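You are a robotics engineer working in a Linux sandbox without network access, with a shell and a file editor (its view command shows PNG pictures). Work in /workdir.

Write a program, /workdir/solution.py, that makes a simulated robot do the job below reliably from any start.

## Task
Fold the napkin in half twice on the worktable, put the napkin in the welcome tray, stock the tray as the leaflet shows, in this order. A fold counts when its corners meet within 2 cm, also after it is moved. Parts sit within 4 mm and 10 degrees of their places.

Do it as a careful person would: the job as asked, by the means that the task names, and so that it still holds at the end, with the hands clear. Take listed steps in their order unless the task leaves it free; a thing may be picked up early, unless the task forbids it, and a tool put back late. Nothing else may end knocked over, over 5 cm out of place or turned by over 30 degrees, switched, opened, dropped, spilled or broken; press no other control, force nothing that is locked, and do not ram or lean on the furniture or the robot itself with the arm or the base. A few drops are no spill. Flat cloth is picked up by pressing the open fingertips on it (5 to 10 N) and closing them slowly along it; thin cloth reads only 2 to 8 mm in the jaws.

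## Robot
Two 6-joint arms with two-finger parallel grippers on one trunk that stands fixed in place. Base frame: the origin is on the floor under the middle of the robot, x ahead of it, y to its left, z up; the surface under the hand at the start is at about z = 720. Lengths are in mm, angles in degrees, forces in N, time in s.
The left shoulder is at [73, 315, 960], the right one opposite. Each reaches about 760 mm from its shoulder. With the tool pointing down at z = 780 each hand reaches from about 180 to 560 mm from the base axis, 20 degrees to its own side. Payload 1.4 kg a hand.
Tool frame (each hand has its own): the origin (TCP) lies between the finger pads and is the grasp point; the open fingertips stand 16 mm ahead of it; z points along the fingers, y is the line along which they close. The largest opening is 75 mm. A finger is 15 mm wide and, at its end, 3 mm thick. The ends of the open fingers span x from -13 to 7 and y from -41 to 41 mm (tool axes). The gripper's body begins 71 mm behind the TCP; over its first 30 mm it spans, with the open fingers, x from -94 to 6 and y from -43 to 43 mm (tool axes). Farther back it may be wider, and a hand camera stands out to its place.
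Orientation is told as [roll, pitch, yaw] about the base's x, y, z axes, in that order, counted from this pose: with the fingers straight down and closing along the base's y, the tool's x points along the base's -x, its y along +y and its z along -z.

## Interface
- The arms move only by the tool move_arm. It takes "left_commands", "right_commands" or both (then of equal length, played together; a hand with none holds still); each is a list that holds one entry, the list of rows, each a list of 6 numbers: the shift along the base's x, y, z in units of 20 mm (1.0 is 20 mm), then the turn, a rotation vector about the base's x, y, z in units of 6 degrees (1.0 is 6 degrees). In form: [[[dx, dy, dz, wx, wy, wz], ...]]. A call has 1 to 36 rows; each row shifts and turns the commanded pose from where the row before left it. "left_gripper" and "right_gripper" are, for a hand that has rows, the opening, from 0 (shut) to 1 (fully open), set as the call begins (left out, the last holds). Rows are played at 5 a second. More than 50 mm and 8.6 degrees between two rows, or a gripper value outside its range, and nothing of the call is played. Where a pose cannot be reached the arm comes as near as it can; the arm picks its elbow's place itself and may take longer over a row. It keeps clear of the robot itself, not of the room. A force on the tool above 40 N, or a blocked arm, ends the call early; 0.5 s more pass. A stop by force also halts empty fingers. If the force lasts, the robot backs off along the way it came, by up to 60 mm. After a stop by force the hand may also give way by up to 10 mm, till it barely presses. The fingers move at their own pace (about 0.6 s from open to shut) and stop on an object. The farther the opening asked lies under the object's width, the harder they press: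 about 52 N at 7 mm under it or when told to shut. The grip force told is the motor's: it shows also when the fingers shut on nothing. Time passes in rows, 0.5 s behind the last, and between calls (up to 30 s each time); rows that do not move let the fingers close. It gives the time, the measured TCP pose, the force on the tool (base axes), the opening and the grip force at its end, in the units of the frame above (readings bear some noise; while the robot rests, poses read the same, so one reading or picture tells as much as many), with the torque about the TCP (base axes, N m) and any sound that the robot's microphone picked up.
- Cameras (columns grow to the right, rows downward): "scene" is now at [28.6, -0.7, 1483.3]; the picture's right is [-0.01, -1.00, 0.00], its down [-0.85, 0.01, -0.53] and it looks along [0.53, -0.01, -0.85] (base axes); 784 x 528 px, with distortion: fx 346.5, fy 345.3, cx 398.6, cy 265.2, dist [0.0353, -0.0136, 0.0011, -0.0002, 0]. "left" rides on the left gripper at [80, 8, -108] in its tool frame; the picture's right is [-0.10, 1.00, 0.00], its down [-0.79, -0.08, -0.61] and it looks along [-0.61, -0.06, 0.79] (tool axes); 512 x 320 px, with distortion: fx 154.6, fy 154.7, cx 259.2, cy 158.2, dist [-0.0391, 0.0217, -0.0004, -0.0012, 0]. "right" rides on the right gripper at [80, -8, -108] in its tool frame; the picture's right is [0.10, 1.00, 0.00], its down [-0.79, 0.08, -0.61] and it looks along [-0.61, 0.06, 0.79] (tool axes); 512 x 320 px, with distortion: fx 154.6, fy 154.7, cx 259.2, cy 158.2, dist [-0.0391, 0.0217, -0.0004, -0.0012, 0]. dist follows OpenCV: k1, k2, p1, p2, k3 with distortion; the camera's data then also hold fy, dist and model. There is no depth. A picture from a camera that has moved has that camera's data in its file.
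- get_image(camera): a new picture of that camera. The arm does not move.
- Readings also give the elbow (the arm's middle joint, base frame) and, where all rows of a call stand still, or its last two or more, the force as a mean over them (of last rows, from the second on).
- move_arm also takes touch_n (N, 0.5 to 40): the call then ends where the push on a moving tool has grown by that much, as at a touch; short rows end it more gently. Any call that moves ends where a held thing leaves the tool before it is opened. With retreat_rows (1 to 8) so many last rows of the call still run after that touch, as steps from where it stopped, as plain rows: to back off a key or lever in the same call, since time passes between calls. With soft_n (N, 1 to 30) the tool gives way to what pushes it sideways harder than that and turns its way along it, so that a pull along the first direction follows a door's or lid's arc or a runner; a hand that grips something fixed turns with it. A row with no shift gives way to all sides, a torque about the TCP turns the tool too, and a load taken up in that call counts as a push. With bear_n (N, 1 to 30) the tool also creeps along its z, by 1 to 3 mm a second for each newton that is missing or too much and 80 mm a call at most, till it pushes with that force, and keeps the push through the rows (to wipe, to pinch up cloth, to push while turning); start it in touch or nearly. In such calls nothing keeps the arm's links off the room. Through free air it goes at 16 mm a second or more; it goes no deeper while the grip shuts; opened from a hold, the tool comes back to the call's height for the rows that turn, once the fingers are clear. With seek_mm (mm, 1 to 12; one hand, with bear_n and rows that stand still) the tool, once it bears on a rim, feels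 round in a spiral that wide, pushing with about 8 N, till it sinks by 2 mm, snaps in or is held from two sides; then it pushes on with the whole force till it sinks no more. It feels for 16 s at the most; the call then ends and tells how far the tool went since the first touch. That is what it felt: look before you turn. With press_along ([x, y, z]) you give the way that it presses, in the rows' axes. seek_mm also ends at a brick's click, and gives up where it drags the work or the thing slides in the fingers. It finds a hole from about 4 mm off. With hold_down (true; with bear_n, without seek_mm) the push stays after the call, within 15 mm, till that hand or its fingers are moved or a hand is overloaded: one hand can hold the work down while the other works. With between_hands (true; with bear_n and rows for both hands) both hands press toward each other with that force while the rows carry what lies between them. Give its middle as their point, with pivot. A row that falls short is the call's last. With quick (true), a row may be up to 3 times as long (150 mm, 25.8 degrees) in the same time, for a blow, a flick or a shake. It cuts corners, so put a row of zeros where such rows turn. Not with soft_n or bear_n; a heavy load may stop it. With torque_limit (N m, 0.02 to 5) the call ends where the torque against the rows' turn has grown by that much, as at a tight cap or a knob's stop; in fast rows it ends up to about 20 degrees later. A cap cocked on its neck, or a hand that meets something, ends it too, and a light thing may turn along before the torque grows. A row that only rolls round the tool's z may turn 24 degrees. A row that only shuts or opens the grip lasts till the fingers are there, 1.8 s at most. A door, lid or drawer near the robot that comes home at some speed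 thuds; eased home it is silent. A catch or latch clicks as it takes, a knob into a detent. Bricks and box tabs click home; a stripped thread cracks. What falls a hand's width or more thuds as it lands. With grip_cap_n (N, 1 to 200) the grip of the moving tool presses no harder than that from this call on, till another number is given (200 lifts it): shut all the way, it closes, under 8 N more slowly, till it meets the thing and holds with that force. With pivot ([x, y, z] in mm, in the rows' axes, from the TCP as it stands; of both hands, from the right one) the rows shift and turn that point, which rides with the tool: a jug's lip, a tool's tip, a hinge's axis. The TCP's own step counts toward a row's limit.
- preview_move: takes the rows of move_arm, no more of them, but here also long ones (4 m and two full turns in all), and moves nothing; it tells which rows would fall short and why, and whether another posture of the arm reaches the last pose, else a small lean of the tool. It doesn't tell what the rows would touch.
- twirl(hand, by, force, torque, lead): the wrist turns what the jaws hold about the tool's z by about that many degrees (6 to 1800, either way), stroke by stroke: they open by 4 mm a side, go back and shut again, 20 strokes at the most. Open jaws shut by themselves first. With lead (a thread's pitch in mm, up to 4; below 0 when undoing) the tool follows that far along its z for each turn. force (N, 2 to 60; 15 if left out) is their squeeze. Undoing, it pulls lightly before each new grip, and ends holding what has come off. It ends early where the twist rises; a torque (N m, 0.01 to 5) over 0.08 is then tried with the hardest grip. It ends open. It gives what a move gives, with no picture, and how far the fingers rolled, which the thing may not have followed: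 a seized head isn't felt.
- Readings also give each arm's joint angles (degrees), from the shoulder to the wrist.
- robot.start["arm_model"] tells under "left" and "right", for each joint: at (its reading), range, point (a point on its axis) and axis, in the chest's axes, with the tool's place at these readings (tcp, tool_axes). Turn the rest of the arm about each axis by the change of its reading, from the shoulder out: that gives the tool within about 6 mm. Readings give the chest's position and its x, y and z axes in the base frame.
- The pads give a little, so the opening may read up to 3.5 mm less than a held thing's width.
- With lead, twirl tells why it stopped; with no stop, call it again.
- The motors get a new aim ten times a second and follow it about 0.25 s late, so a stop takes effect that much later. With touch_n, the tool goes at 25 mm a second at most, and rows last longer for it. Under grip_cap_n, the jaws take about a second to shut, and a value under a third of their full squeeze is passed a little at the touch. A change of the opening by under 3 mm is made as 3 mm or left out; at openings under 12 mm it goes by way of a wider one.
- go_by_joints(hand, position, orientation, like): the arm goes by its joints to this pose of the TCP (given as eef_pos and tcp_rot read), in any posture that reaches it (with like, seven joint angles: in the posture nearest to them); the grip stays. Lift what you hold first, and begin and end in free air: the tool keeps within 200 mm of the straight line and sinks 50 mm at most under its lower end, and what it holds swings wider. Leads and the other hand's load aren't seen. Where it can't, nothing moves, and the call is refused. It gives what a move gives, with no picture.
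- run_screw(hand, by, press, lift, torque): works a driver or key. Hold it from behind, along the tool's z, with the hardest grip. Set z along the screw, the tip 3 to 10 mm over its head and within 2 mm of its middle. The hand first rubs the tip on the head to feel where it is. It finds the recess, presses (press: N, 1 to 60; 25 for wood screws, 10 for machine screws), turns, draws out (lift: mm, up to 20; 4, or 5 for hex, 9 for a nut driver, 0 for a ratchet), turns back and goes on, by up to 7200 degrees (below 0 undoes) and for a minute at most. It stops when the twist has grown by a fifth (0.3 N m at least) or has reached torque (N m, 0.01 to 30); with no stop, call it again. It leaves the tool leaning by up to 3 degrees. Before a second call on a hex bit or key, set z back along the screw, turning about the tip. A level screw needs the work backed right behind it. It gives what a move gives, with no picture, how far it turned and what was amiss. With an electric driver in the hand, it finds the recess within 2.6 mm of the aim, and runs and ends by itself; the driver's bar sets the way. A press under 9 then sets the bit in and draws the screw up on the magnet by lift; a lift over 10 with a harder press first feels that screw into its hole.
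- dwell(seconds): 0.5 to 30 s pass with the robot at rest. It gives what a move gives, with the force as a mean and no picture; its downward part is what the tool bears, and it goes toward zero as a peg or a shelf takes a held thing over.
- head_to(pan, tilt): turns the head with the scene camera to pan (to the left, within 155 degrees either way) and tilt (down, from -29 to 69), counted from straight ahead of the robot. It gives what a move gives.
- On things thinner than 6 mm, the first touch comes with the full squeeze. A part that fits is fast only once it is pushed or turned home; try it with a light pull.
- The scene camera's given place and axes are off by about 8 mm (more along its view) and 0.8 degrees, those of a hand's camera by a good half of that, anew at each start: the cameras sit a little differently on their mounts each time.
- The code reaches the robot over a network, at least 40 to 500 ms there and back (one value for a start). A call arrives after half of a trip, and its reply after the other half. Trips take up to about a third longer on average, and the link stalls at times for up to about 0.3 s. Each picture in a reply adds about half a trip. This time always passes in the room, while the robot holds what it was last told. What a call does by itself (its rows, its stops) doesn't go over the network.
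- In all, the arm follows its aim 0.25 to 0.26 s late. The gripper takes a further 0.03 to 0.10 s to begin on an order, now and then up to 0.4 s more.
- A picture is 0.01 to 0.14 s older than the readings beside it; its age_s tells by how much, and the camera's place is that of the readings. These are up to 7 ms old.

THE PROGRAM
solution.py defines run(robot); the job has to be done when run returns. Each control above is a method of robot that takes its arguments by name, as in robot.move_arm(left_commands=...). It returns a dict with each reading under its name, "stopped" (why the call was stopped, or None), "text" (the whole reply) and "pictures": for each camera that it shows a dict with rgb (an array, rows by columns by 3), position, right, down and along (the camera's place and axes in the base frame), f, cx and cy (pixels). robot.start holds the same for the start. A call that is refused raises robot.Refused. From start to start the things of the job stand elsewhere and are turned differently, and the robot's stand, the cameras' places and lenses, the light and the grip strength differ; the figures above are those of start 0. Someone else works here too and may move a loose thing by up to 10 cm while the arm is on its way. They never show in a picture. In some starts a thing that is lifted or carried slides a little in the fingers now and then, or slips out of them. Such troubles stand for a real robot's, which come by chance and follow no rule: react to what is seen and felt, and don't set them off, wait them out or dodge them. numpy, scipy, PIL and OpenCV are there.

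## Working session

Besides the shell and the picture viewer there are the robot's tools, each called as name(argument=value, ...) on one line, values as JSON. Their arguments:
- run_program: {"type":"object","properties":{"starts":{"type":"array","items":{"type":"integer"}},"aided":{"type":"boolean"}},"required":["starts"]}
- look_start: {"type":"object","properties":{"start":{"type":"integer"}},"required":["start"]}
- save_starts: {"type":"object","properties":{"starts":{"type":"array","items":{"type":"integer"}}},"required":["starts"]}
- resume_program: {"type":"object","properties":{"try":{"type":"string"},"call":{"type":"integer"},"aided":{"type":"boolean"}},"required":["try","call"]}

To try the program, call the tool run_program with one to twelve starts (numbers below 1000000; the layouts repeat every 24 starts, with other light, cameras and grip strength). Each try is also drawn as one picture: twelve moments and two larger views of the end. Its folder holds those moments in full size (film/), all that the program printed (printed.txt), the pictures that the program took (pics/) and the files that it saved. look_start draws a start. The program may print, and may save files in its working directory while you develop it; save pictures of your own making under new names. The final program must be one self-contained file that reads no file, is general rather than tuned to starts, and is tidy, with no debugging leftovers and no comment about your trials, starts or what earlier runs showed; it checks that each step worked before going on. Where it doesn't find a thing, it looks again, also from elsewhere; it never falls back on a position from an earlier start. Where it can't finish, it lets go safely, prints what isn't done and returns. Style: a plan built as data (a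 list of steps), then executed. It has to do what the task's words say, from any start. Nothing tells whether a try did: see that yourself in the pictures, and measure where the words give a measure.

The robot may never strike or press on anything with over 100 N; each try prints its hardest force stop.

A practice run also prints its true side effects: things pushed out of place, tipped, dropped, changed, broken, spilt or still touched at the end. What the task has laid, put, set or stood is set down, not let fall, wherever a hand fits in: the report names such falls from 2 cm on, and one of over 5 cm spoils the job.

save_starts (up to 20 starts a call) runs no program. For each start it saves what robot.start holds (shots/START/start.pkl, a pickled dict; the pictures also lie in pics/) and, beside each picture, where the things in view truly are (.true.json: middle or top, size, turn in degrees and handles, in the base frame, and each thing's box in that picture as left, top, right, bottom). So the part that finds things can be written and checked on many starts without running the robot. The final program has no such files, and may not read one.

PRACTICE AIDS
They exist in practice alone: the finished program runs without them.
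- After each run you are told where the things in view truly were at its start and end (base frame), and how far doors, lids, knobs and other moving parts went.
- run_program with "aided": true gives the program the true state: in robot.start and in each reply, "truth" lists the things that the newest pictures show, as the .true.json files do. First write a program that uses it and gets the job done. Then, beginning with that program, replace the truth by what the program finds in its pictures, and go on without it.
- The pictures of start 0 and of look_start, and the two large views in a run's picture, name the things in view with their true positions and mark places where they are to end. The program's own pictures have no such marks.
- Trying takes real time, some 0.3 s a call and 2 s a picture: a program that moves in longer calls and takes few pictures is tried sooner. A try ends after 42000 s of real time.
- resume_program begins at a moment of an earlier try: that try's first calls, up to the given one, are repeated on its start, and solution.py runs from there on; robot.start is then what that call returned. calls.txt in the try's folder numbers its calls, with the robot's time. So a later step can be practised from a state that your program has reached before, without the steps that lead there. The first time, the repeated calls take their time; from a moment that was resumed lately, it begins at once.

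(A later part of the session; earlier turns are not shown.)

```bash
cd /workdir/dev; cat src/m_napkin.py
```

```text
# ---------------------------------------------------------------- handling the napkin

HALF = NAPKIN / 2
DRAG_HEIGHT = 14.0
SWIVEL_PRESS = 10.0
TRAY_SHIFT = 38.0
MOST_HANDLINGS = 110


@dataclass
class Pinch:
    """Where the fingertips meet the cloth, and the hand's yaw, opening and lean there.

    An `exact` pinch lies on a border between two stripes, by which the hand's picture guides it.
    """
    point: np.ndarray
    yaw: float
    opening: float = 50.0
    lean: float = 0.0
    cost: float = 0.0
    press: float = 8.0
    squeeze: float = 60.0
    exact: bool = False
    slide: np.ndarray = None

    @property
    def pose(self):
        return by_nib(self.point, tool(self.yaw, self.lean))


@dataclass
class Lay:
    """A planned lift of the napkin through the stops of `rise`, and its way down through the points of `slope`.

    A stop gives, for each hand, the point of its nib and its orientation. `across` points from the right hand to the left.
    """
    pinches: dict
    rise: list
    across: np.ndarray
    widest: float
    slope: list
    rolls: tuple = (0,) * 12

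    def stop(self, middle, span, roll=0.0):
        return {arm: (middle + arm.side * span / 2 * self.across, turn(np.radians(roll) * Y) @ R) for arm, (_, R) in self.rise[-1].items()}

    def descent(self, span):
        return [self.stop(point, span, roll) for point, roll in zip(self.slope, self.rolls)]


class ClothWork(Worker):
    """Pinching, hanging and laying cloth."""

    grips = failures = ()
    handlings = 0

    def see_cloth(self):
        self.observe()
        self.lane = self.find_lane()
        self.kept_free = [patch_of_table(self.lane, X, 2 * NAPKIN, NAPKIN + 120)]
        return first([self.cloth], 'the napkin is not seen')

    def taken(self):
        """Points along the outlines of all that stands on the table."""
        return np.vstack([footprint(solid) for solid in self.things(self.tray) + [self.tray.hull]])

    def from_lane(self, part):
        return min(patch_of_table(self.lane - 10 * X, X, NAPKIN + 70, NAPKIN).distance(footprint(solid)).min() for solid in part.solids())

    def find_lane(self):
        """The middle of the place between the tray and the board on which the open napkin is worked."""
        outlines = [footprint(solid) for solid in (self.tray.hull, *self.board.solids())]

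        def merit(middle):
            tray, board = (patch_of_table(middle, X, NAPKIN + 40, NAPKIN).distance(outline).min() for outline in outlines)
            return min(tray - 8, board + 4, 40) - abs(middle[1]) / 8

        return max((np.array([max(self.table.low[0] + 168, 420), y, TABLE_Z]) for y in range(-220, 221, 4)), key=merit)

    def pinch_options(self, arm, wish, spread, leans):
        """Pinches like the wished one that an arm can make with both fingertips on the table, each with the arm's shape."""
        options, out = [], bearing(wish.point - arm.chain.base)
        for change, flip in itertools.product(range(-spread, spread + 1, 10), (0, 180)):
            yaw, last = out + wrap(wish.yaw + change + flip - out), None
            for lean in sorted(leans, key=abs) if abs(yaw - out) < (90 if spread > 20 else 130) else []:
                if spread > 20 and last is not None and lean < last + 15:
                    continue
                cost = (change / (5 + spread / 4)) ** 2 + (lean / 35) ** 2 + (lean / 36) ** 6 + (abs(yaw - out) / 100) ** 4
                pinch = replace(wish, yaw=yaw, lean=lean, cost=cost)
                if self.can_press(arm, pinch) and self.can_rise(arm, pinch.pose):
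                    last = lean
                    options.append((pinch, arm.shape(arm.joints(pinch.pose), wish.opening)))
        return options

    def can_press(self, arm, pinch):
        if pinch.slide is not None and not self.can_press(arm, replace(pinch, point=pinch.point + pinch.slide, slide=None)):
            return False
        q = arm.joints(pinch.pose, margin=9)
        if q is None or arm.joints(shifted(pinch.pose, -8 * Z), margin=7) is None:
            return False
        shape = arm.shape(q, pinch.opening)
        return clearance(shape, self.solids(self.board)) > 7 and clearance(shape, self.board.solids()) > 2

    def can_rise(self, arm, pose):
        try:
            return all(self.leaned(arm, nib_of(pose) + by * Z, pose[1], 7.0) for by in (70, 170))
        except Trouble:
            return False

    def choose_pinches(self, wishes, spread, leans=range(-25, 41, 5)):
        """The best pinches like the wished ones that the hands can make together."""
        if sum(arm.side * wish.point[1] for arm, wish in wishes.items()) < -40 and len(wishes) > 1:
            return None
        options = [self.pinch_options(arm, wish, spread, leans) for arm, wish in wishes.items()]
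        best, least = None, np.inf
        for choice in sorted(itertools.product(*options), key=lambda c: sum(pinch.cost for pinch, _ in c)):
            pinches, shapes = zip(*choice)
            cost = sum(pinch.cost for pinch in pinches)
            if cost > least:
                break
            gap = gap_between(*shapes) if len(shapes) > 1 else np.inf
            cost += 0.2 * max(ARM_GAP + 12 - gap, 0)
            if gap > ARM_GAP and cost < least:
                best, least = dict(zip(wishes, pinches)), cost
        return best

    def holding(self, stop, margins=(11.0,)):
        """Poses for a stop, leaned as reach and room need it."""
        for margin, gap, least in itertools.product(margins, (ARM_GAP + 10, ARM_GAP), (-30, 10, 20, 30, 40)):
            try:
                poses = {arm: self.leaned(arm, point, R, margin, least, margin, 4.0) for arm, (point, R) in stop.items()}
            except Trouble:
                continue
            if self.gap(poses, 5) > gap - 11 + margin:
                return poses
        raise Trouble('the hands cannot hold the napkin there')

    def clear_between(self, start, end):
        """Whether the arms have room on the straight way between two sets of poses."""
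        for t in (0.5, 0.25, 0.75):
            poses = {arm: blend(start[arm], end[arm], t) for arm in start}
            joints = {arm: arm.joints(pose, margin=5) for arm, pose in poses.items()}
            if any(q is None or self.room(arm, q, 4.0) < 5 for arm, q in joints.items()) or self.gap(poses, 5) < ARM_GAP - 6:
                return False
        return True

    def carry(self, stops, **options):
        poses = [self.holding(stop, (11.0, 7.0, 3.0)) for stop in stops]
        self.body.move({arm: [p[arm] for p in poses] for arm in stops[0]}, **options)

    def approach(self, pinches):
        """Brings open fingertips to just above the cloth. Returns the poses in which they will touch it."""
        self.travel({arm: self.raised(arm, pinch.pose, 70) for arm, pinch in pinches.items()},
                    {arm: pinch.opening for arm, pinch in pinches.items()})
        for arm in pinches:
            self.look(arm)
        poses = {arm: self.leaned(arm, pinch.point, pinch.pose[1], 6.0) for arm, pinch in pinches.items()}
        self.hover(poses)
        return poses

    def hover(self, poses, move=True):
        over = {arm: shifted(pose, 12 * Z) for arm, pose in poses.items()}
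        if move:
            self.body.move({arm: [pose] for arm, pose in over.items()}, pace=18)
        self.body.settle(over, within=1.2, rounds=3, degrees=1.0)

    def off_border(self, arm, pinch):
        """How far beyond the border of an exact pinch the middle of the fingertips is, along their closing line."""
        across, tips = heading(pinch.yaw + 90), arm.pose[0] + arm.pose[1] @ TIP_APEXES.mean(0)
        phase = stripe_phase(self.glance(arm), arm.own_pixels(), at_height(tips, min(tips[2], TABLE_Z + 2)), across)
        return wrap(phase - math.copysign(CHECK / 4, self.cloth.phase(pinch.point, across)), CHECK)

    def press(self, pinches):
        """Presses open fingertips on the cloth, anew where they miss an exact pinch. Returns their poses."""
        poses = self.approach(pinches)

        def correct(arm, hovered, miss):
            across = heading(pinches[arm].yaw + 90)
            poses[arm] = shifted(poses[arm], ((hovered - poses[arm][0]) @ across - miss) * across)

        for arm in [arm for arm, pinch in pinches.items() if pinch.exact]:
            miss = self.off_border(arm, pinches[arm])
            HOOK('miss', 'hover', arm, pinches[arm], miss)
            correct(arm, arm.pose[0], miss)
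            self.hover({arm: poses[arm]}, abs(miss) > 4)
        arms = list(pinches)
        for allowed in (1.2, 1.5, 1.8, 2.4, np.inf):
            hovered = {arm: arm.pose[0] for arm in arms}
            self.body.move({arm: [shifted(poses[arm], -2 * Z)] for arm in arms}, pace=8, rest=3, pressing=True,
                           push={arm: -pinches[arm].press * (Z + 0.6 * flat(poses[arm][1][:, 2])) for arm in arms})
            misses = {arm: self.off_border(arm, pinches[arm]) for arm in arms if pinches[arm].exact}
            for arm, miss in misses.items():
                HOOK('miss', 'press', arm, pinches[arm], miss)
            arms = [arm for arm, miss in misses.items() if abs(miss) > allowed]
            if not arms:
                break
            for arm in arms:
                correct(arm, hovered[arm], misses[arm])
            self.body.move({arm: [shifted(arm.pose, 12 * Z)] for arm in arms}, pace=8)
            self.hover({arm: poses[arm] for arm in arms})
        return poses

    def pinch(self, pinches, lift=25.0):
        """Presses open fingertips on the cloth, shuts them and lifts. A light press takes the upper layer, a firm one all."""
        poses, like = self.press(pinches), next(iter(pinches.values()))
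        HOOK('pressed', poses)
        for _ in range(2):
            if not self.body.grip({arm: 0 for arm in poses}, rows=int(4 + max(arm.opening for arm in poses) / 6), grip_cap_n=like.squeeze)['stopped']:
                break
        HOOK('shut')
        self.body.move({arm: [self.raised(arm, pose, lift)] for arm, pose in poses.items()}, pace=15)
        HOOK('lifted')
        self.check_held(poses)

    @staticmethod
    def holds_cloth(arm):
        return 0.3 < arm.opening < 24 and arm.squeeze > 1

    def check_held(self, arms):
        if not all(map(self.holds_cloth, arms)):
            raise Trouble('the napkin is not in the fingers')

    def let_go(self, arms, opening=30):
        if arms:
            self.grips = [nib_of(arm.pose) for arm in arms]
            self.body.grip({arm: max(opening, arm.opening) for arm in arms}, rows=3)
            self.body.move({arm: [self.raised(arm, arm.pose, 35), self.raised(arm, shifted(arm.pose, 20 * arm.side * Y), 70)]
                            for arm in arms}, pace=20, rest=0)

    def stretch(self, lay):
        """Moves the hands apart till the cloth between them is taut. Returns how far apart they are."""
        def span():
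            return (nib_of(self.left.pose) - nib_of(self.right.pose)) @ lay.across

        top = np.mean([point for point, _ in lay.rise[-1].values()], axis=0)
        while span() < lay.widest - 6:
            before, step = span(), min(lay.widest / 8, lay.widest - span())
            self.carry([lay.stop(top, before + step)], pace=10, pressing=True)
            self.check_held(self.arms)
            if span() < before + 0.5 * step:
                break
        return span()

    def plan_lay(self, pinches, slope, across, widest=0.0, follow=None, rolls=(0,) * 12):
        """How to lift the napkin and draw it down a slope, with the hands abreast along `across`.

        The hands turn by the share `follow` of the cloth's turn; without it they turn as suits their reach.
        """
        middle = np.mean([pinch.point for pinch in pinches.values()], axis=0)
        top = at_height((middle + slope[0]) / 2, slope[0][2])
        line = sum(arm.side * (pinch.point - middle) for arm, pinch in pinches.items())
        spin = wrap(bearing(across) - bearing(line)) if widest else 0.0
        span = widest and np.clip(0.95 * norm(line), min(160, widest - 8), widest - 8)
        for share in (follow,) if follow else (1.0, 0.6, 0.2):
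            rise = [{} for _ in range(4)]
            for arm, pinch in pinches.items():
                yaw, lean = pinch.yaw + share * spin, pinch.lean
                if not follow:
                    yaw, lean = -arm.side * share * np.clip(-arm.side * (pinch.yaw + spin), -35, 110), 0
                for stop, t, up in zip(rise, (0.1, 0.4, 0.7, 1), (0.45, 0.75, 0.9, 1)):
                    aside = arm.side * (norm(line) + t * (span - norm(line))) / 2 * heading(bearing(line) + t * spin)
                    stop[arm] = (middle + (top - middle) * [t, t, up] + aside,
                                 tool(pinch.yaw + t * (yaw - pinch.yaw), pinch.lean + t * (lean - pinch.lean)))
            lay = Lay(pinches, rise, heading(bearing(line) + spin), widest, slope, rolls)
            try:
                for stop in [stop for apart in {span, widest} for stop in lay.descent(apart)[::-1] + [lay.stop(top, apart)]] + rise:
                    self.holding(stop)
                if all(self.clear_between(a, b) for a, b in itertools.pairwise(map(self.holding, lay.descent(span)))):
                    return lay
            except Trouble:
                continue
        return None

    def lay(self, lay):
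        """Takes hold of the napkin, hangs it and lays it down again."""
        HOOK('plan', lay.pinches)
        arms = list(lay.pinches)
        self.handlings += 1
        try:
            self.pinch(lay.pinches)
            self.carry(lay.rise, pace=28)
            self.check_held(arms)
            span = self.stretch(lay) - lay.widest / 80 if lay.widest else 0
            self.carry(lay.descent(span)[:1], pace=22, rest=3, loaded=True)
            self.check_held(arms)
            HOOK('hang')
            self.carry(lay.descent(span)[1:], pace=18, loaded=True)
            HOOK('down')
            self.failures = ()
        except Trouble:
            self.failures += (lay.pinches,)
            self.sink([arm for arm in arms if self.holds_cloth(arm)])
            raise
        finally:
            self.let_go([arm for arm in arms if arm.opening < 20 or nib_of(arm.pose)[2] < TABLE_Z + 40])

    def sink(self, arms):
        """Takes hands that still hold cloth down to the middle of the lane, if they can get there."""
        with contextlib.suppress(Trouble):
            if arms and max(nib_of(arm.pose)[2] for arm in arms) > TABLE_Z + 45:
                middle = np.mean([nib_of(arm.pose) for arm in arms], axis=0)
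                self.carry([{arm: (at_height(self.lane + nib_of(arm.pose) - middle, z), arm.pose[1]) for arm in arms}
                            for z in (middle[2], TABLE_Z + 20)], pace=25, loaded=True)


class NapkinWork(ClothWork, PartWork):
    """Spreading and folding the napkin."""

    layers = 1
    open_corner = removals = 0
    chance = np.random.default_rng(0)

    @property
< truncated lines 314-465 >
...K('note', ('shift', shift.round()))
        walls = [((0, RIM / 2 - h), 0), ((w - RIM / 2, 0), 90), ((RIM / 2 - w, 0), 90)]
        options = [pinch for place, yaw in walls
                   for pinch, _ in self.pinch_options(arm, Pinch(self.tray.at(*place, RIM_Z - 13), self.tray.yaw + yaw, 40), 0, range(0, 31, 10))
                   if arm.joints(shifted(pinch.pose, shift), margin=7) is not None]
        pinch = min(options, key=lambda pinch: pinch.cost + abs(np.cross(pinch.point - self.tray.centre, unit(shift))[2]) / 100, default=None)
        with contextlib.suppress(Trouble):
            self.approach({arm: replace(first([pinch], 'the rim is out of reach'), point=pinch.point + 10 * Z)})
            self.body.move({arm: [pinch.pose]}, pace=8)
            self.body.grip({arm: 0}, rows=6, grip_cap_n=25)
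            if abs(arm.opening - RIM) < 5:
                self.body.move({arm: [shifted(arm.pose, shift)]}, pace=5, rest=2, loaded=True)
        self.body.grip({arm: 40}, rows=3)
        self.body.move({arm: [self.raised(arm, arm.pose, 50)]}, pace=12)
        self.observe()

    def in_order(self, cloth):
        """The napkin's corners, counter-clockwise, with the side that was last held between the second and the third."""
        corners = cloth.corners()
        k = np.linalg.norm((corners + np.roll(corners, -1, axis=0)) / 2 - np.mean(self.grips or corners[:1], axis=0), axis=1).argmin()
        return np.roll(corners, 1 - k, axis=0)

    def measures(self):
        """The lengths of the napkin's sides and the bluntness of its corners, in order."""
        corners = self.in_order(self.cloth)
        return (np.linalg.norm(np.roll(corners, -1, axis=0) - corners, axis=1),
                np.linalg.norm(corners[:, None] - self.cloth.outline, axis=-1).min(1))

    def lies_open(self):
        if len(self.grips) < 2 or self.cloth.area < (0.9 - self.leeway / 200) * NAPKIN ** 2:
            return False
        (a, b, c, d), (sides, blunt) = self.in_order(self.cloth), self.measures()
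        return (abs(unit(b - a + c - d)[0]) > 0.85 and abs(sides[3] - NAPKIN + 2) < 9 + self.leeway
                and min(sides[::2]) > NAPKIN - 23 - self.leeway and (blunt < np.add([14, 17, 17, 14], self.leeway)).all())

    def is_strip(self):
        """Whether the napkin is folded in half with its corners together: else one layer would stand out."""
        sides, blunt = self.measures()
        return (np.abs(sides - [145, 288, 145, 291]) < np.add([9, 13, 9, 10], self.leeway)).all() and max(blunt[[0, 3]]) < 14 + self.leeway

    def is_packet(self):
        """Whether the napkin is folded twice with its corners together."""
        return (np.abs(self.measures()[0] - 143) < 11 + self.leeway).all()

    def lies_in_tray(self):
        inside = np.abs((self.cloth.outline - self.tray.bed) @ self.tray.axes)[:, :2] < BED_LONG / 2 + 3
        return inside.all() and (np.abs(self.cloth.sides() - 143) < 16 + self.leeway).all()

    def over_edge(self, end, hanging, dip):
        """The way for hanging cloth down in front of the table and then over the edge, which strokes it flat."""
        near = self.table.low[0]
        x = max(near - 55, 204)
        return [np.array([x, end[1], TABLE_Z + z]) for x, z in
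                ((x, hanging + 45), (x, hanging - dip), (near + 25, 0.6 * (hanging - dip)), (end[0] - 40, 16), (end[0], 6))]

    def dips(self):
        """How far hanging cloth may be let down in front of the table."""
        return (60, -15) if self.table.low[0] > 245 else (-15,)

    def abreast(self, wishes, leans):
        return self.choose_pinches(dict(zip(self.arms, sorted(wishes, key=lambda wish: -wish.point[1]))), 0, leans)

    def tracks(self, wide, long):
        """Middles of free tracks from the table's near edge: roomy ones near the robot's middle first."""
        x, found, taken = self.table.low[0] + long / 2 + 8, [], self.taken()
        for spare, y in itertools.product((60, 30, 10, -10, -25), sorted(range(-220, 221, 5), key=abs)):
            if all(abs(y - other) >= 15 for other in found) and patch_of_table(np.array([x, y, TABLE_Z]), X, long, wide + spare).distance(taken).min() > 0:
                found.append(y)
        return found

    def folds(self, pinches, wide, ahead):
        """Lays that take cloth by its middle line, so that its halves hang side by side."""
        for dip, y, far in itertools.product(self.dips(), self.tracks(wide, ahead), (ahead, 175)) if pinches else ():
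            way = self.over_edge(np.array([self.table.low[0] + far, y, TABLE_Z]), HALF - 10, dip)
            widest = norm(pinches[self.left].point - pinches[self.right].point) + 10
            for rolls in ((0, 0, 0, 20, 20), (30, 35, 30, 20, 20)):
                yield self.plan_lay(pinches, way, Y, widest, 1.0, rolls)

    def swivels(self, middle, closed):
        """Ways for both hands to turn the strip under their fingertips, so that one end points at the robot."""
        choices, taken = [], self.taken()
        for angle, way, x, y in itertools.product((60, 75, 90), (1, -1), range(165, 211, 15), range(-140, 141, 20)):
            place, spin = np.array([self.table.low[0] + x, y, TABLE_Z]), wrap(way * angle - bearing(closed))
            choices.append((norm(place - middle) + 3 * (90 - angle) + 0.5 * abs(spin) + 0.5 * abs(y) + x, place, spin, way))
        for spare, (_, place, spin, way) in itertools.product((12, -10, -30), sorted(choices, key=lambda choice: choice[0])):
            stops = [(middle + t * (place - middle), bearing(closed) + t * spin) for t in np.linspace(0, 1, 7)]
            stops[-1] = place, stops[-1][1] + 5 * np.sign(spin)
            if all(patch_of_table(point, heading(yaw), HALF + spare, NAPKIN + spare).distance(taken).min() > 0 for point, yaw in stops[:1:-1]):
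                across = HALF / 2 * heading(bearing(closed) + spin)
                if self.abreast(self.across_strip(place + across, place - across), range(20, 46, 5)):
                    yield self.presses(stops)

    def presses(self, stops):
        """The hands' ways for moving the strip through stops of its middle and its heading."""
        def ways(arm):
            points = [point + arm.side * (95 + 0.5 * k) * heading(yaw + 90) for k, (point, yaw) in enumerate(stops)]
            start = bearing(points[3] - arm.chain.base) - stops[3][1]
            for change, lean in itertools.product((0, -20 * arm.side), (0, 10, 20, 30, 40)):
                way = [Pinch(point, start + change + yaw, 20, lean) for point, (_, yaw) in zip(points, stops)]
                if all(self.can_press(arm, pinch) for pinch in way[::-1]):
                    yield way, [arm.shape(arm.joints(pinch.pose), 20) for pinch in way]

        for choice in sorted(itertools.product(*map(ways, self.arms)), key=lambda choice: sum(way[0].lean for way, _ in choice)):
            both, shapes = zip(*choice)
            if min(map(gap_between, *shapes)) > ARM_GAP:
                return dict(zip(self.arms, both))
        return None

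    def swivel(self):
        cloth, (a, b, c, d) = self.cloth, self.in_order(self.cloth)
        ways = self.planned(functools.partial(self.swivels, cloth.middle, np.cross(unit(c - b + d - a), Z)), 'there is no room to turn the napkin')
        self.handlings += 1
        HOOK('plan', {arm: way[0] for arm, way in ways.items()})
        poses = self.approach({arm: way[0] for arm, way in ways.items()})
        self.body.move({arm: [pose] for arm, pose in poses.items()}, pace=8, rest=3, push=dict.fromkeys(ways, -SWIVEL_PRESS * Z), pressing=True)
        self.body.move({arm: [pinch.pose for pinch in way[1:]] for arm, way in ways.items()}, pace=14, bear=-SWIVEL_PRESS * Z)
        self.let_go(self.arms, 20)
        way = ways[self.left]
        self.grips = [np.mean(self.grips, axis=0) + turn(np.radians(way[-1].yaw - way[0].yaw) * Z) @ ((b + c) / 2 - cloth.middle)]

    def fold_once(self):
        a, b, c, d = self.in_order(self.cloth)
        ends = self.cloth.on_border([a + HALF * unit(b - a), d + HALF * unit(c - d)], unit(b - a + c - d))
        HOOK('ends', ends)
        along = unit(ends[1] - ends[0])
        wishes = [Pinch(end + 17 * way, bearing(along), 44, exact=True) for end, way in zip(ends, (along, -along))]
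        self.lay(self.planned(lambda: (lay for least in (10, 20, -25) for lay in self.folds(self.abreast(wishes, range(least, 41, 5)), NAPKIN, 235)),
                              'there is no room to fold the napkin'))
        self.layers = 2

    @staticmethod
    def across_strip(closed, free):
        """Pinches that raise both layers of the strip between a point of its closed edge and one of its hems."""
        across = unit(free - closed)
        return [Pinch(closed + 14 * across, bearing(across), 44, press=10, exact=True),
                Pinch(free - 16 * across, bearing(across), 72, press=20, exact=True)]

    def fold_again(self):
        a, b, c, d = self.in_order(self.cloth)
        closed, free = self.cloth.on_border([(b + c) / 2, (a + d) / 2], unit(c - b + d - a))
        HOOK('note', ('snap', [round(norm(p - q), 1) for p, q in zip((closed, free), [(b + c) / 2, (a + d) / 2])]))
        self.lay(self.planned(lambda: self.folds(self.abreast(self.across_strip(closed, free), range(20, 46, 5)), HALF, 210),
                              'there is no room to fold the napkin again'))
        self.layers, self.open_corner = 4, 3 if free[1] > closed[1] else 0

    def inside_corners(self, cloth, by):
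        """The point that lies so far inside the stack of the four corners."""
        corner = self.in_order(cloth)[self.open_corner]
        return corner + by * unit(cloth.middle - corner)

    def pat(self):
        """Presses the stack of corners flat."""
        point = self.inside_corners(self.cloth, 12)
        pinches = first((self.choose_pinches({arm: Pinch(point, 0, 8)}, 80) for arm in sorted(self.arms, key=lambda arm: -arm.side * point[1])),
                        'no hand reaches the corners')
        HOOK('plan', pinches)
        for arm, pose in self.approach({arm: replace(pinch, point=point + 15 * Z) for arm, pinch in pinches.items()}).items():
            self.body.move({arm: [shifted(pose, -12 * Z)]}, pace=6, rest=3, push={arm: -10 * Z}, pressing=True)
            self.body.call('dwell', seconds=2)
            self.body.move({arm: [self.raised(arm, pose, 45)]}, pace=12)

    def unfold_strip(self, cloth):
        """Takes the upper layer by its hem and draws the napkin out again."""
        a, b, c, d = self.in_order(cloth)
        inward = unit(b - a + c - d)
        for ends in sorted([(a, d), (d, a)], key=lambda ends: -ends[0][1]):
            along = unit(ends[1] - ends[0])
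            yield from self.drawn_out({arm: Pinch(end + 24 * way + 28 * inward, bearing(along), 36)
                                       for arm, end, way in zip(self.arms, ends, (along, -along))}, -np.sign(np.cross(along, inward)[2]), 20)

    def unfold_packet(self, cloth):
        """Takes the upper layer near its corners and hangs the napkin from there."""
        corners = self.in_order(cloth)
        stack, closed = corners[self.open_corner], corners[3 - self.open_corner]
        along = unit(closed - stack)
        inward = unit(corners[1] - corners[0] + corners[2] - corners[3])
        wishes = [Pinch(stack + 22 * along + 32 * inward, bearing(along), 36), Pinch(closed - 12 * along + 32 * inward, bearing(along), 44)]
        if self.tray.hull.distance(cloth.middle) > 60:
            yield from self.drawn_out(dict(zip(self.arms, sorted(wishes, key=lambda wish: -wish.point[1]))), 1, 20)
        for by, arm in itertools.product((46, 60, 75, 100), sorted(self.arms, key=lambda arm: -arm.side * cloth.middle[1])):
            point = self.inside_corners(cloth, by)
            yield from self.drawn_aslant(arm, Pinch(at_height(point, min(self.tray.floor(point), BED_Z) + 3), 0, 34))

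    def drag_way(self, pinch, middle, tray, way):
        """The stops that draw the folded napkin over the rim, so that it enters the tray along `way`."""
        start, end = pinch.point, tray.bed + 52 * way
        knee = tray.bed - min(190, 0.6 * norm(flat(tray.bed - start))) * way
        t = np.linspace(0, 1, 60)[:, None]
        curve = (1 - t) ** 3 * start + 3 * t * (1 - t) * knee + t ** 3 * end
        marks = np.r_[0, np.cumsum(np.linalg.norm(np.diff(curve, axis=0), axis=1))]
        stops, behind, yaw = [], middle, pinch.yaw
        for last, point in itertools.pairwise(resampled(curve, marks, np.linspace(0, marks[-1], int(marks[-1] / 30) + 2))):
            yaw += wrap(bearing(point - behind) - bearing(last - behind))
            behind = point - unit(flat(point - behind)) * 1.3 * norm(start - middle)
            stops.append((at_height(point, np.interp(tray.hull.distance(at_height(point, TABLE_Z)), [25, 90], [RIM_Z + 14, TABLE_Z + DRAG_HEIGHT])), yaw))
        return stops + [(at_height(end + 6 * way, BED_Z + 8), yaw)]

    def put_in_tray(self):
        """Takes the folded napkin by the middle of its last fold and draws it into the tray."""
        arm, cloth, tray, (a, b, c, d) = self.right, self.cloth, self.tray, self.in_order(self.cloth)
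        along = unit(c - b)
        inward = np.cross(Z, along)
        wish = Pinch((b + c) / 2 + 8 * inward, bearing(along), 48, press=12, squeeze=8)
        choices = []
        for (pinch, _), k in itertools.product(self.pinch_options(arm, wish, 10, range(0, 41, 5)), range(4)):
            way = heading(tray.yaw + 90 * k)
            veer = abs(wrap(bearing(way) - bearing(tray.bed - pinch.point)))
            if veer < 75:
                choices.append((pinch.cost + (veer / 40) ** 2 + (wrap(bearing(way) - bearing(-inward)) / 70) ** 2, pinch, way))
        for _, pinch, way in sorted(choices, key=lambda choice: choice[0]):
            stops = self.drag_way(pinch, cloth.middle, tray, way)
            for follow, roll in itertools.product((1.0, 0.7), (20, 0)):
                plan = [{arm: (point, turn(np.radians(roll) * max(0, (i + 4 - len(stops)) / 3) * np.cross(Z, way))
                               @ tool(pinch.yaw + follow * (yaw - pinch.yaw), pinch.lean * max(1 - i / 4, 0)))}
                        for i, (point, yaw) in enumerate(stops)]
                try:
                    for stop in plan:
                        self.holding(stop, (7.0,))
                except Trouble:
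                    continue
                HOOK('plan', {arm: pinch})
                HOOK('note', ('drag', round(bearing(way)), follow, roll, round(stops[-1][1] - pinch.yaw)))
                try:
                    self.pinch({arm: pinch}, DRAG_HEIGHT)
                    self.carry(plan[:len(plan) // 3], pace=14, loaded=True)
                    HOOK('hang')
                    self.carry(plan[len(plan) // 3:], pace=14, loaded=True)
                    HOOK('down')
                finally:
                    self.let_go([arm], 26)
                return
        raise Trouble('the tray is out of reach')
```

```bash
cd /workdir/dev; sed -n 305,470p src/m_napkin.py; cat smo.py; cat p_s1.py
```

```text
class NapkinWork(ClothWork, PartWork):
    """Spreading and folding the napkin."""

    layers = 1
    open_corner = removals = 0
    chance = np.random.default_rng(0)

    @property
    def leeway(self):
        """How much more the napkin's shape may be off once it has been handled very often."""
        return max(self.handlings - 20, 0) / 10

    def long_slope(self, end, way, length):
        """A slope that starts as far back as there is room."""
        room = end[0] - max(self.table.low[0] - 45, 185) if way[0] > 0 else self.table.low[0] + 345 - end[0]
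        start = end - way * min(room / abs(way[0]), 1.4 * length)
        return [start + (length + 60) * Z, start + (length + 15) * Z, (start + end) / 2 + (length / 2 + 10) * Z, end + 5 * Z]

    def was_held(self, bend):
        return any(norm(flat(bend.point - grip)) < 80 for grip in self.grips)

    def drawn_out(self, wishes, side, spread=80):
        """Lays that draw the napkin out in its lane behind both hands: away from the robot (side 1) or toward it (-1)."""
        pinches = self.is_new(wishes) and self.choose_pinches(wishes, spread)
        ends = [self.lane + [side * (HALF - 8) + x, y, 0] for x, y in ((0, 0), (-12, 0), (0, 12), (0, -12), (-12, 20), (-12, -20), (25, 0))]
        for end in ends if pinches and side > 0 and self.dips()[0] > 0 else ():
            yield self.plan_lay(pinches, self.over_edge(end, NAPKIN - 14, 130), Y, NAPKIN - 8)
        for end in ends if pinches else ():
            yield self.plan_lay(pinches, self.long_slope(end, side * X, NAPKIN - 14), Y, NAPKIN - 8)

    def hem_pinches(self, bends, side):
        """Pairs of pinches at the ends of a hem with what they lose in merit: the one that is hard to reach may move along the hem."""
        wishes = {arm: Pinch(*bend.hold) for arm, bend in zip(self.arms, bends)}
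        yield 0, wishes
        far = max(self.arms, key=lambda arm: norm(wishes[arm].point - arm.chain.base))
        start, end = (bend.point for bend in (bends if far is self.left else bends[::-1]))
        inward = side * np.cross(Z, unit(bends[0].point - bends[1].point))
        for by in (60, 100):
            if norm(end - start) - by > 160:
                yield 20 + 0.8 * by, wishes | {far: Pinch(start + by * unit(end - start) + 16 * inward, bearing(inward), 44)}

    def two_hand_spreads(self, cloth, stale):
        """Lays that take the napkin by the ends of a hem and draw it out with that hem in front."""
        choices, share = [], cloth.area / NAPKIN ** 2
        best_spin = 90 * (stale % 4 == 2 and share > 0.8)
        weight = np.interp(share, [0.5, 0.8], [0.2, 1.2]) + best_spin / 45
        for merit, start, end in cloth.hems()[:8] if share > 0.3 else cloth.far_sides():
            if min(start.hold[0][0], end.hold[0][0]) > self.table.low[0] + 15:
                held = self.was_held(start) + self.was_held(end)
                merit += (share < 0.75) * self.chance.normal(0, 15 * min(stale, 4)) - (0, 15 * stale, 250)[held]
                for side, bends in ((1, (end, start)), (-1, (start, end))):
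                    spin = abs(wrap(90 * side - bearing(end.point - start.point)))
                    for loss, wishes in self.hem_pinches(bends, side) if spin < 130 else ():
                        choices.append((merit - loss - weight * abs(spin - best_spin) + 10 * side, side, wishes))
        for _, side, wishes in sorted(choices, key=lambda choice: -choice[0])[:30]:
            yield from self.drawn_out(wishes, side)

    def is_new(self, wishes):
        """Whether these pinches differ from those that have failed since the napkin last moved."""
        return not any(failed.keys() == wishes.keys() and all(norm(failed[arm].point - wish.point) < 12 for arm, wish in wishes.items())
                       for failed in self.failures)

    def drawn_aslant(self, arm, wish):
        """Lays that draw the napkin out behind one hand."""
        pinches = self.is_new({arm: wish}) and self.choose_pinches({arm: wish}, 80)
        for angle, far in ((40, 160), (25, 140), (0, 120)) if pinches else ():
            way = heading(angle * arm.side)
            yield self.plan_lay(pinches, self.long_slope(self.lane + far * way, way, 1.2 * NAPKIN), Y)

    def one_hand_spreads(self, cloth):
        """Lays that take the napkin by a sharp tip."""
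        bends = [bend for bend in cloth.bends() if bend.hold[0][0] > self.table.low[0] + 15]
        for bend in sorted(bends, key=lambda bend: bend.angle - 60 * cloth.squareness(bend) + 150 * self.was_held(bend))[:4]:
            for arm in sorted(self.arms, key=lambda arm: -arm.side * bend.point[1]):
                yield from self.drawn_aslant(arm, Pinch(*bend.hold))

    def spreads(self, stale):
        """Lays that take folds out of the napkin. They differ as the count of `stale` ones, which did no good, rises."""
        cloth = self.cloth
        if self.layers == 2:
            yield from self.unfold_strip(cloth)
        if self.layers == 4:
            yield from self.unfold_packet(cloth)
        if stale % 6 == 5 and cloth.area < 0.7 * NAPKIN ** 2:
            yield from self.one_hand_spreads(cloth)
        yield from self.two_hand_spreads(cloth, stale)
        yield from self.one_hand_spreads(cloth)
        yield from self.unfold_packet(cloth)

    def spread(self):
        """Hangs the napkin and lays it down till it lies open, at least once."""
        best = stale = 0
        self.see_cloth()
        while self.handlings < MOST_HANDLINGS:
            try:
                self.clear_lane()
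                self.lay(self.planned(functools.partial(self.spreads, stale), 'the napkin offers no place to take it by'))
                self.layers = 1
            except Trouble as trouble:
                HOOK('trouble', trouble)
                self.handlings += 1
            area = self.see_cloth().area
            if self.lies_open():
                return
            best, stale = (area, 0) if area > best + 2000 else (0.98 * best, stale + 1)
        raise Trouble('the napkin does not come to lie open')

    def put_aside(self, part):
        """Takes a part out of the napkin's way, if it has not failed too often."""
        self.removals += 1
        if self.removals < 16:
            with contextlib.suppress(Trouble):
                self.make(part, functools.partial(self.way_aside, part, np.array([self.table.low[0] + 110, self.lane[1] + 400, TABLE_Z])))
            self.see_cloth()

    def clear_lane(self):
        for _ in range(3):
            part = min(self.loose, key=self.from_lane)
            if self.from_lane(part) < 16:
                self.put_aside(part)

    def planned(self, plans, complaint):
        """The first of the plans. Parts near the lane are taken away where that makes one possible."""
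        for _ in range(3):
            loose = self.loose
            nearest = sorted(loose, key=self.from_lane)
            for count in range(4):
                self.loose = nearest[count:]
                try:
                    plan = next(filter(None, plans()), None)
                finally:
                    self.loose = loose
                if plan:
                    break
            if not plan:
                break
            if not count:
                return plan
            self.put_aside(nearest[count - 1])
        raise Trouble(complaint)

    def tray_shift(self):
        """How far to draw the tray: aside where the napkin lacks room beside it, and nearer where pockets are hard to reach."""
        near, tray = self.table.low[0], footprint(self.tray.hull)
        seats = np.array([flat(Tray.seat(self.tray.rack, pocket)[0]) for pocket in range(len(POCKETS))])

        def merit(shift):
            moved = tray + shift
            width = footprint(self.board.solids()[0])[:, 1].min() - moved[moved[:, 0] < near + 350, 1].max(initial=-1e3)
            reach = np.linalg.norm(seats + shift - self.right.chain.base, axis=1).max()
            return min(width, 365) - max(reach - 590, 0) - max(near + 10 - moved[:, 0].min(), 0) - 0.45 * norm(shift)

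        return max([0 * X] + [TRAY_SHIFT * heading(angle) for angle in range(0, 360, 15)], key=merit)

    def shift_tray(self):
        """Takes the tray by its rim and draws it a little way, where that is needed."""
        arm, shift, (w, h) = self.right, self.tray_shift(), TRAY_HALF
        if not shift.any():
            return
        HOOK('note', ('shift', shift.round()))
        walls = [((0, RIM / 2 - h), 0), ((w - RIM / 2, 0), 90), ((RIM / 2 - w, 0), 90)]
        options = [pinch for place, yaw in walls
                   for pinch, _ in self.pinch_options(arm, Pinch(self.tray.at(*place, RIM_Z - 13), self.tray.yaw + yaw, 40), 0, range(0, 31, 10))
                   if arm.joints(shifted(pinch.pose, shift), margin=7) is not None]
        pinch = min(options, key=lambda pinch: pinch.cost + abs(np.cross(pinch.point - self.tray.centre, unit(shift))[2]) / 100, default=None)
from hl import *
def pull_plan(w,p,q,opening=24,by=22):
    way=unit(q-p); opts=[]
    for a,b in ((p,q),(q,p)):
        W={w.left:Pinch(a,bearing(way),opening,slide=by*unit(a-b)),w.right:Pinch(b,bearing(way),opening,slide=by*unit(b-a))}
        P=w.choose_pinches(W,80)
        if P: opts.append((sum(k.cost for k in P.values()),P))
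    return min(opts,key=lambda o:o[0],default=(0,None))[1]
def pull(w,P,by,F=8,skim=0,pace=8):
    way=unit(P[w.left].point-P[w.right].point)
    poses=w.approach({a:replace(p,point=p.point-a.side*skim*way) for a,p in P.items()})
    at=lambda a,d,z:w.leaned(a,P[a].point+a.side*d*way+z*Z,poses[a][1],3.0)
    if skim:
        w.body.move({a:[at(a,-skim,5),at(a,0,4)] for a in P},pace=6,rest=0); log('  skim',*[nib_of(a.pose)-P[a].point for a in P])
    w.body.move({a:[at(a,0,-1)] for a in P},pace=8,rest=3,push=dict.fromkeys(P,-F*Z),pressing=True)
    n0={a:nib_of(a.pose) for a in P}; log('  pressed',*[n0[a]-P[a].point for a in P])
    w.body.move({a:[w.leaned(a,n0[a]+a.side*by*way,p[1],3.0)] for a,p in poses.items()},pace=pace,rest=2,bear=-F*Z)
    log('  PULLED',round(by),*[f'{a.name[0]} lean {P[a].lean} moved {(nib_of(a.pose)-n0[a])@way*a.side:.0f} side {(nib_of(a.pose)-n0[a])@np.cross(Z,way):.0f} z {(nib_of(a.pose)-n0[a])[2]:.1f} F {a.force}' for a in P])
    w.body.move({a:[w.raised(a,a.pose,25),w.raised(a,a.pose,60)] for a in P},pace=15,rest=0)
def spots(w,inset):
    k=w.cloth.corners(); m=k.mean(0); return [p+inset*unit(m-p) for p in k]
def series(w,pairs,inset=15,opening=10,extra=16,**k):
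    for i,j in pairs:
        diag=(i-j)%2==0; C=w.cloth.corners(); lack=max(NAPKIN*(2**.5 if diag else 1)-norm(C[i]-C[j]),0); by=lack/2+(11 if diag else extra)
        S=spots(w,30 if diag else inset); P=pull_plan(w,S[i],S[j],opening,by-5); log('PULL',i,j,f'lack {lack:.0f}',P and [(p.point.round(),round(p.yaw),p.lean) for p in P.values()])
        if P:
            [p for p in STATE['pics'] if p['tag']=='scene'][-1].update(pinches=list(P.values()))
            pull(w,P,by,**({} if diag else k)); w.see_cloth()
import sys; sys.path.insert(0,'/workdir/dev')
from smo import *
@guarded
def run(robot):
    w=restored(Job,robot,'/workdir/runs/085_start918/fold2_210.pkl'); w.layers=1
    w.body.call('dwell',seconds=.5)
    for a in w.arms: a.lag=np.zeros(6)
    part_hooks(w,nap_hooks(w)); w.see_cloth()
    pairs,k=variant()
    series(w,pairs,**k)
```

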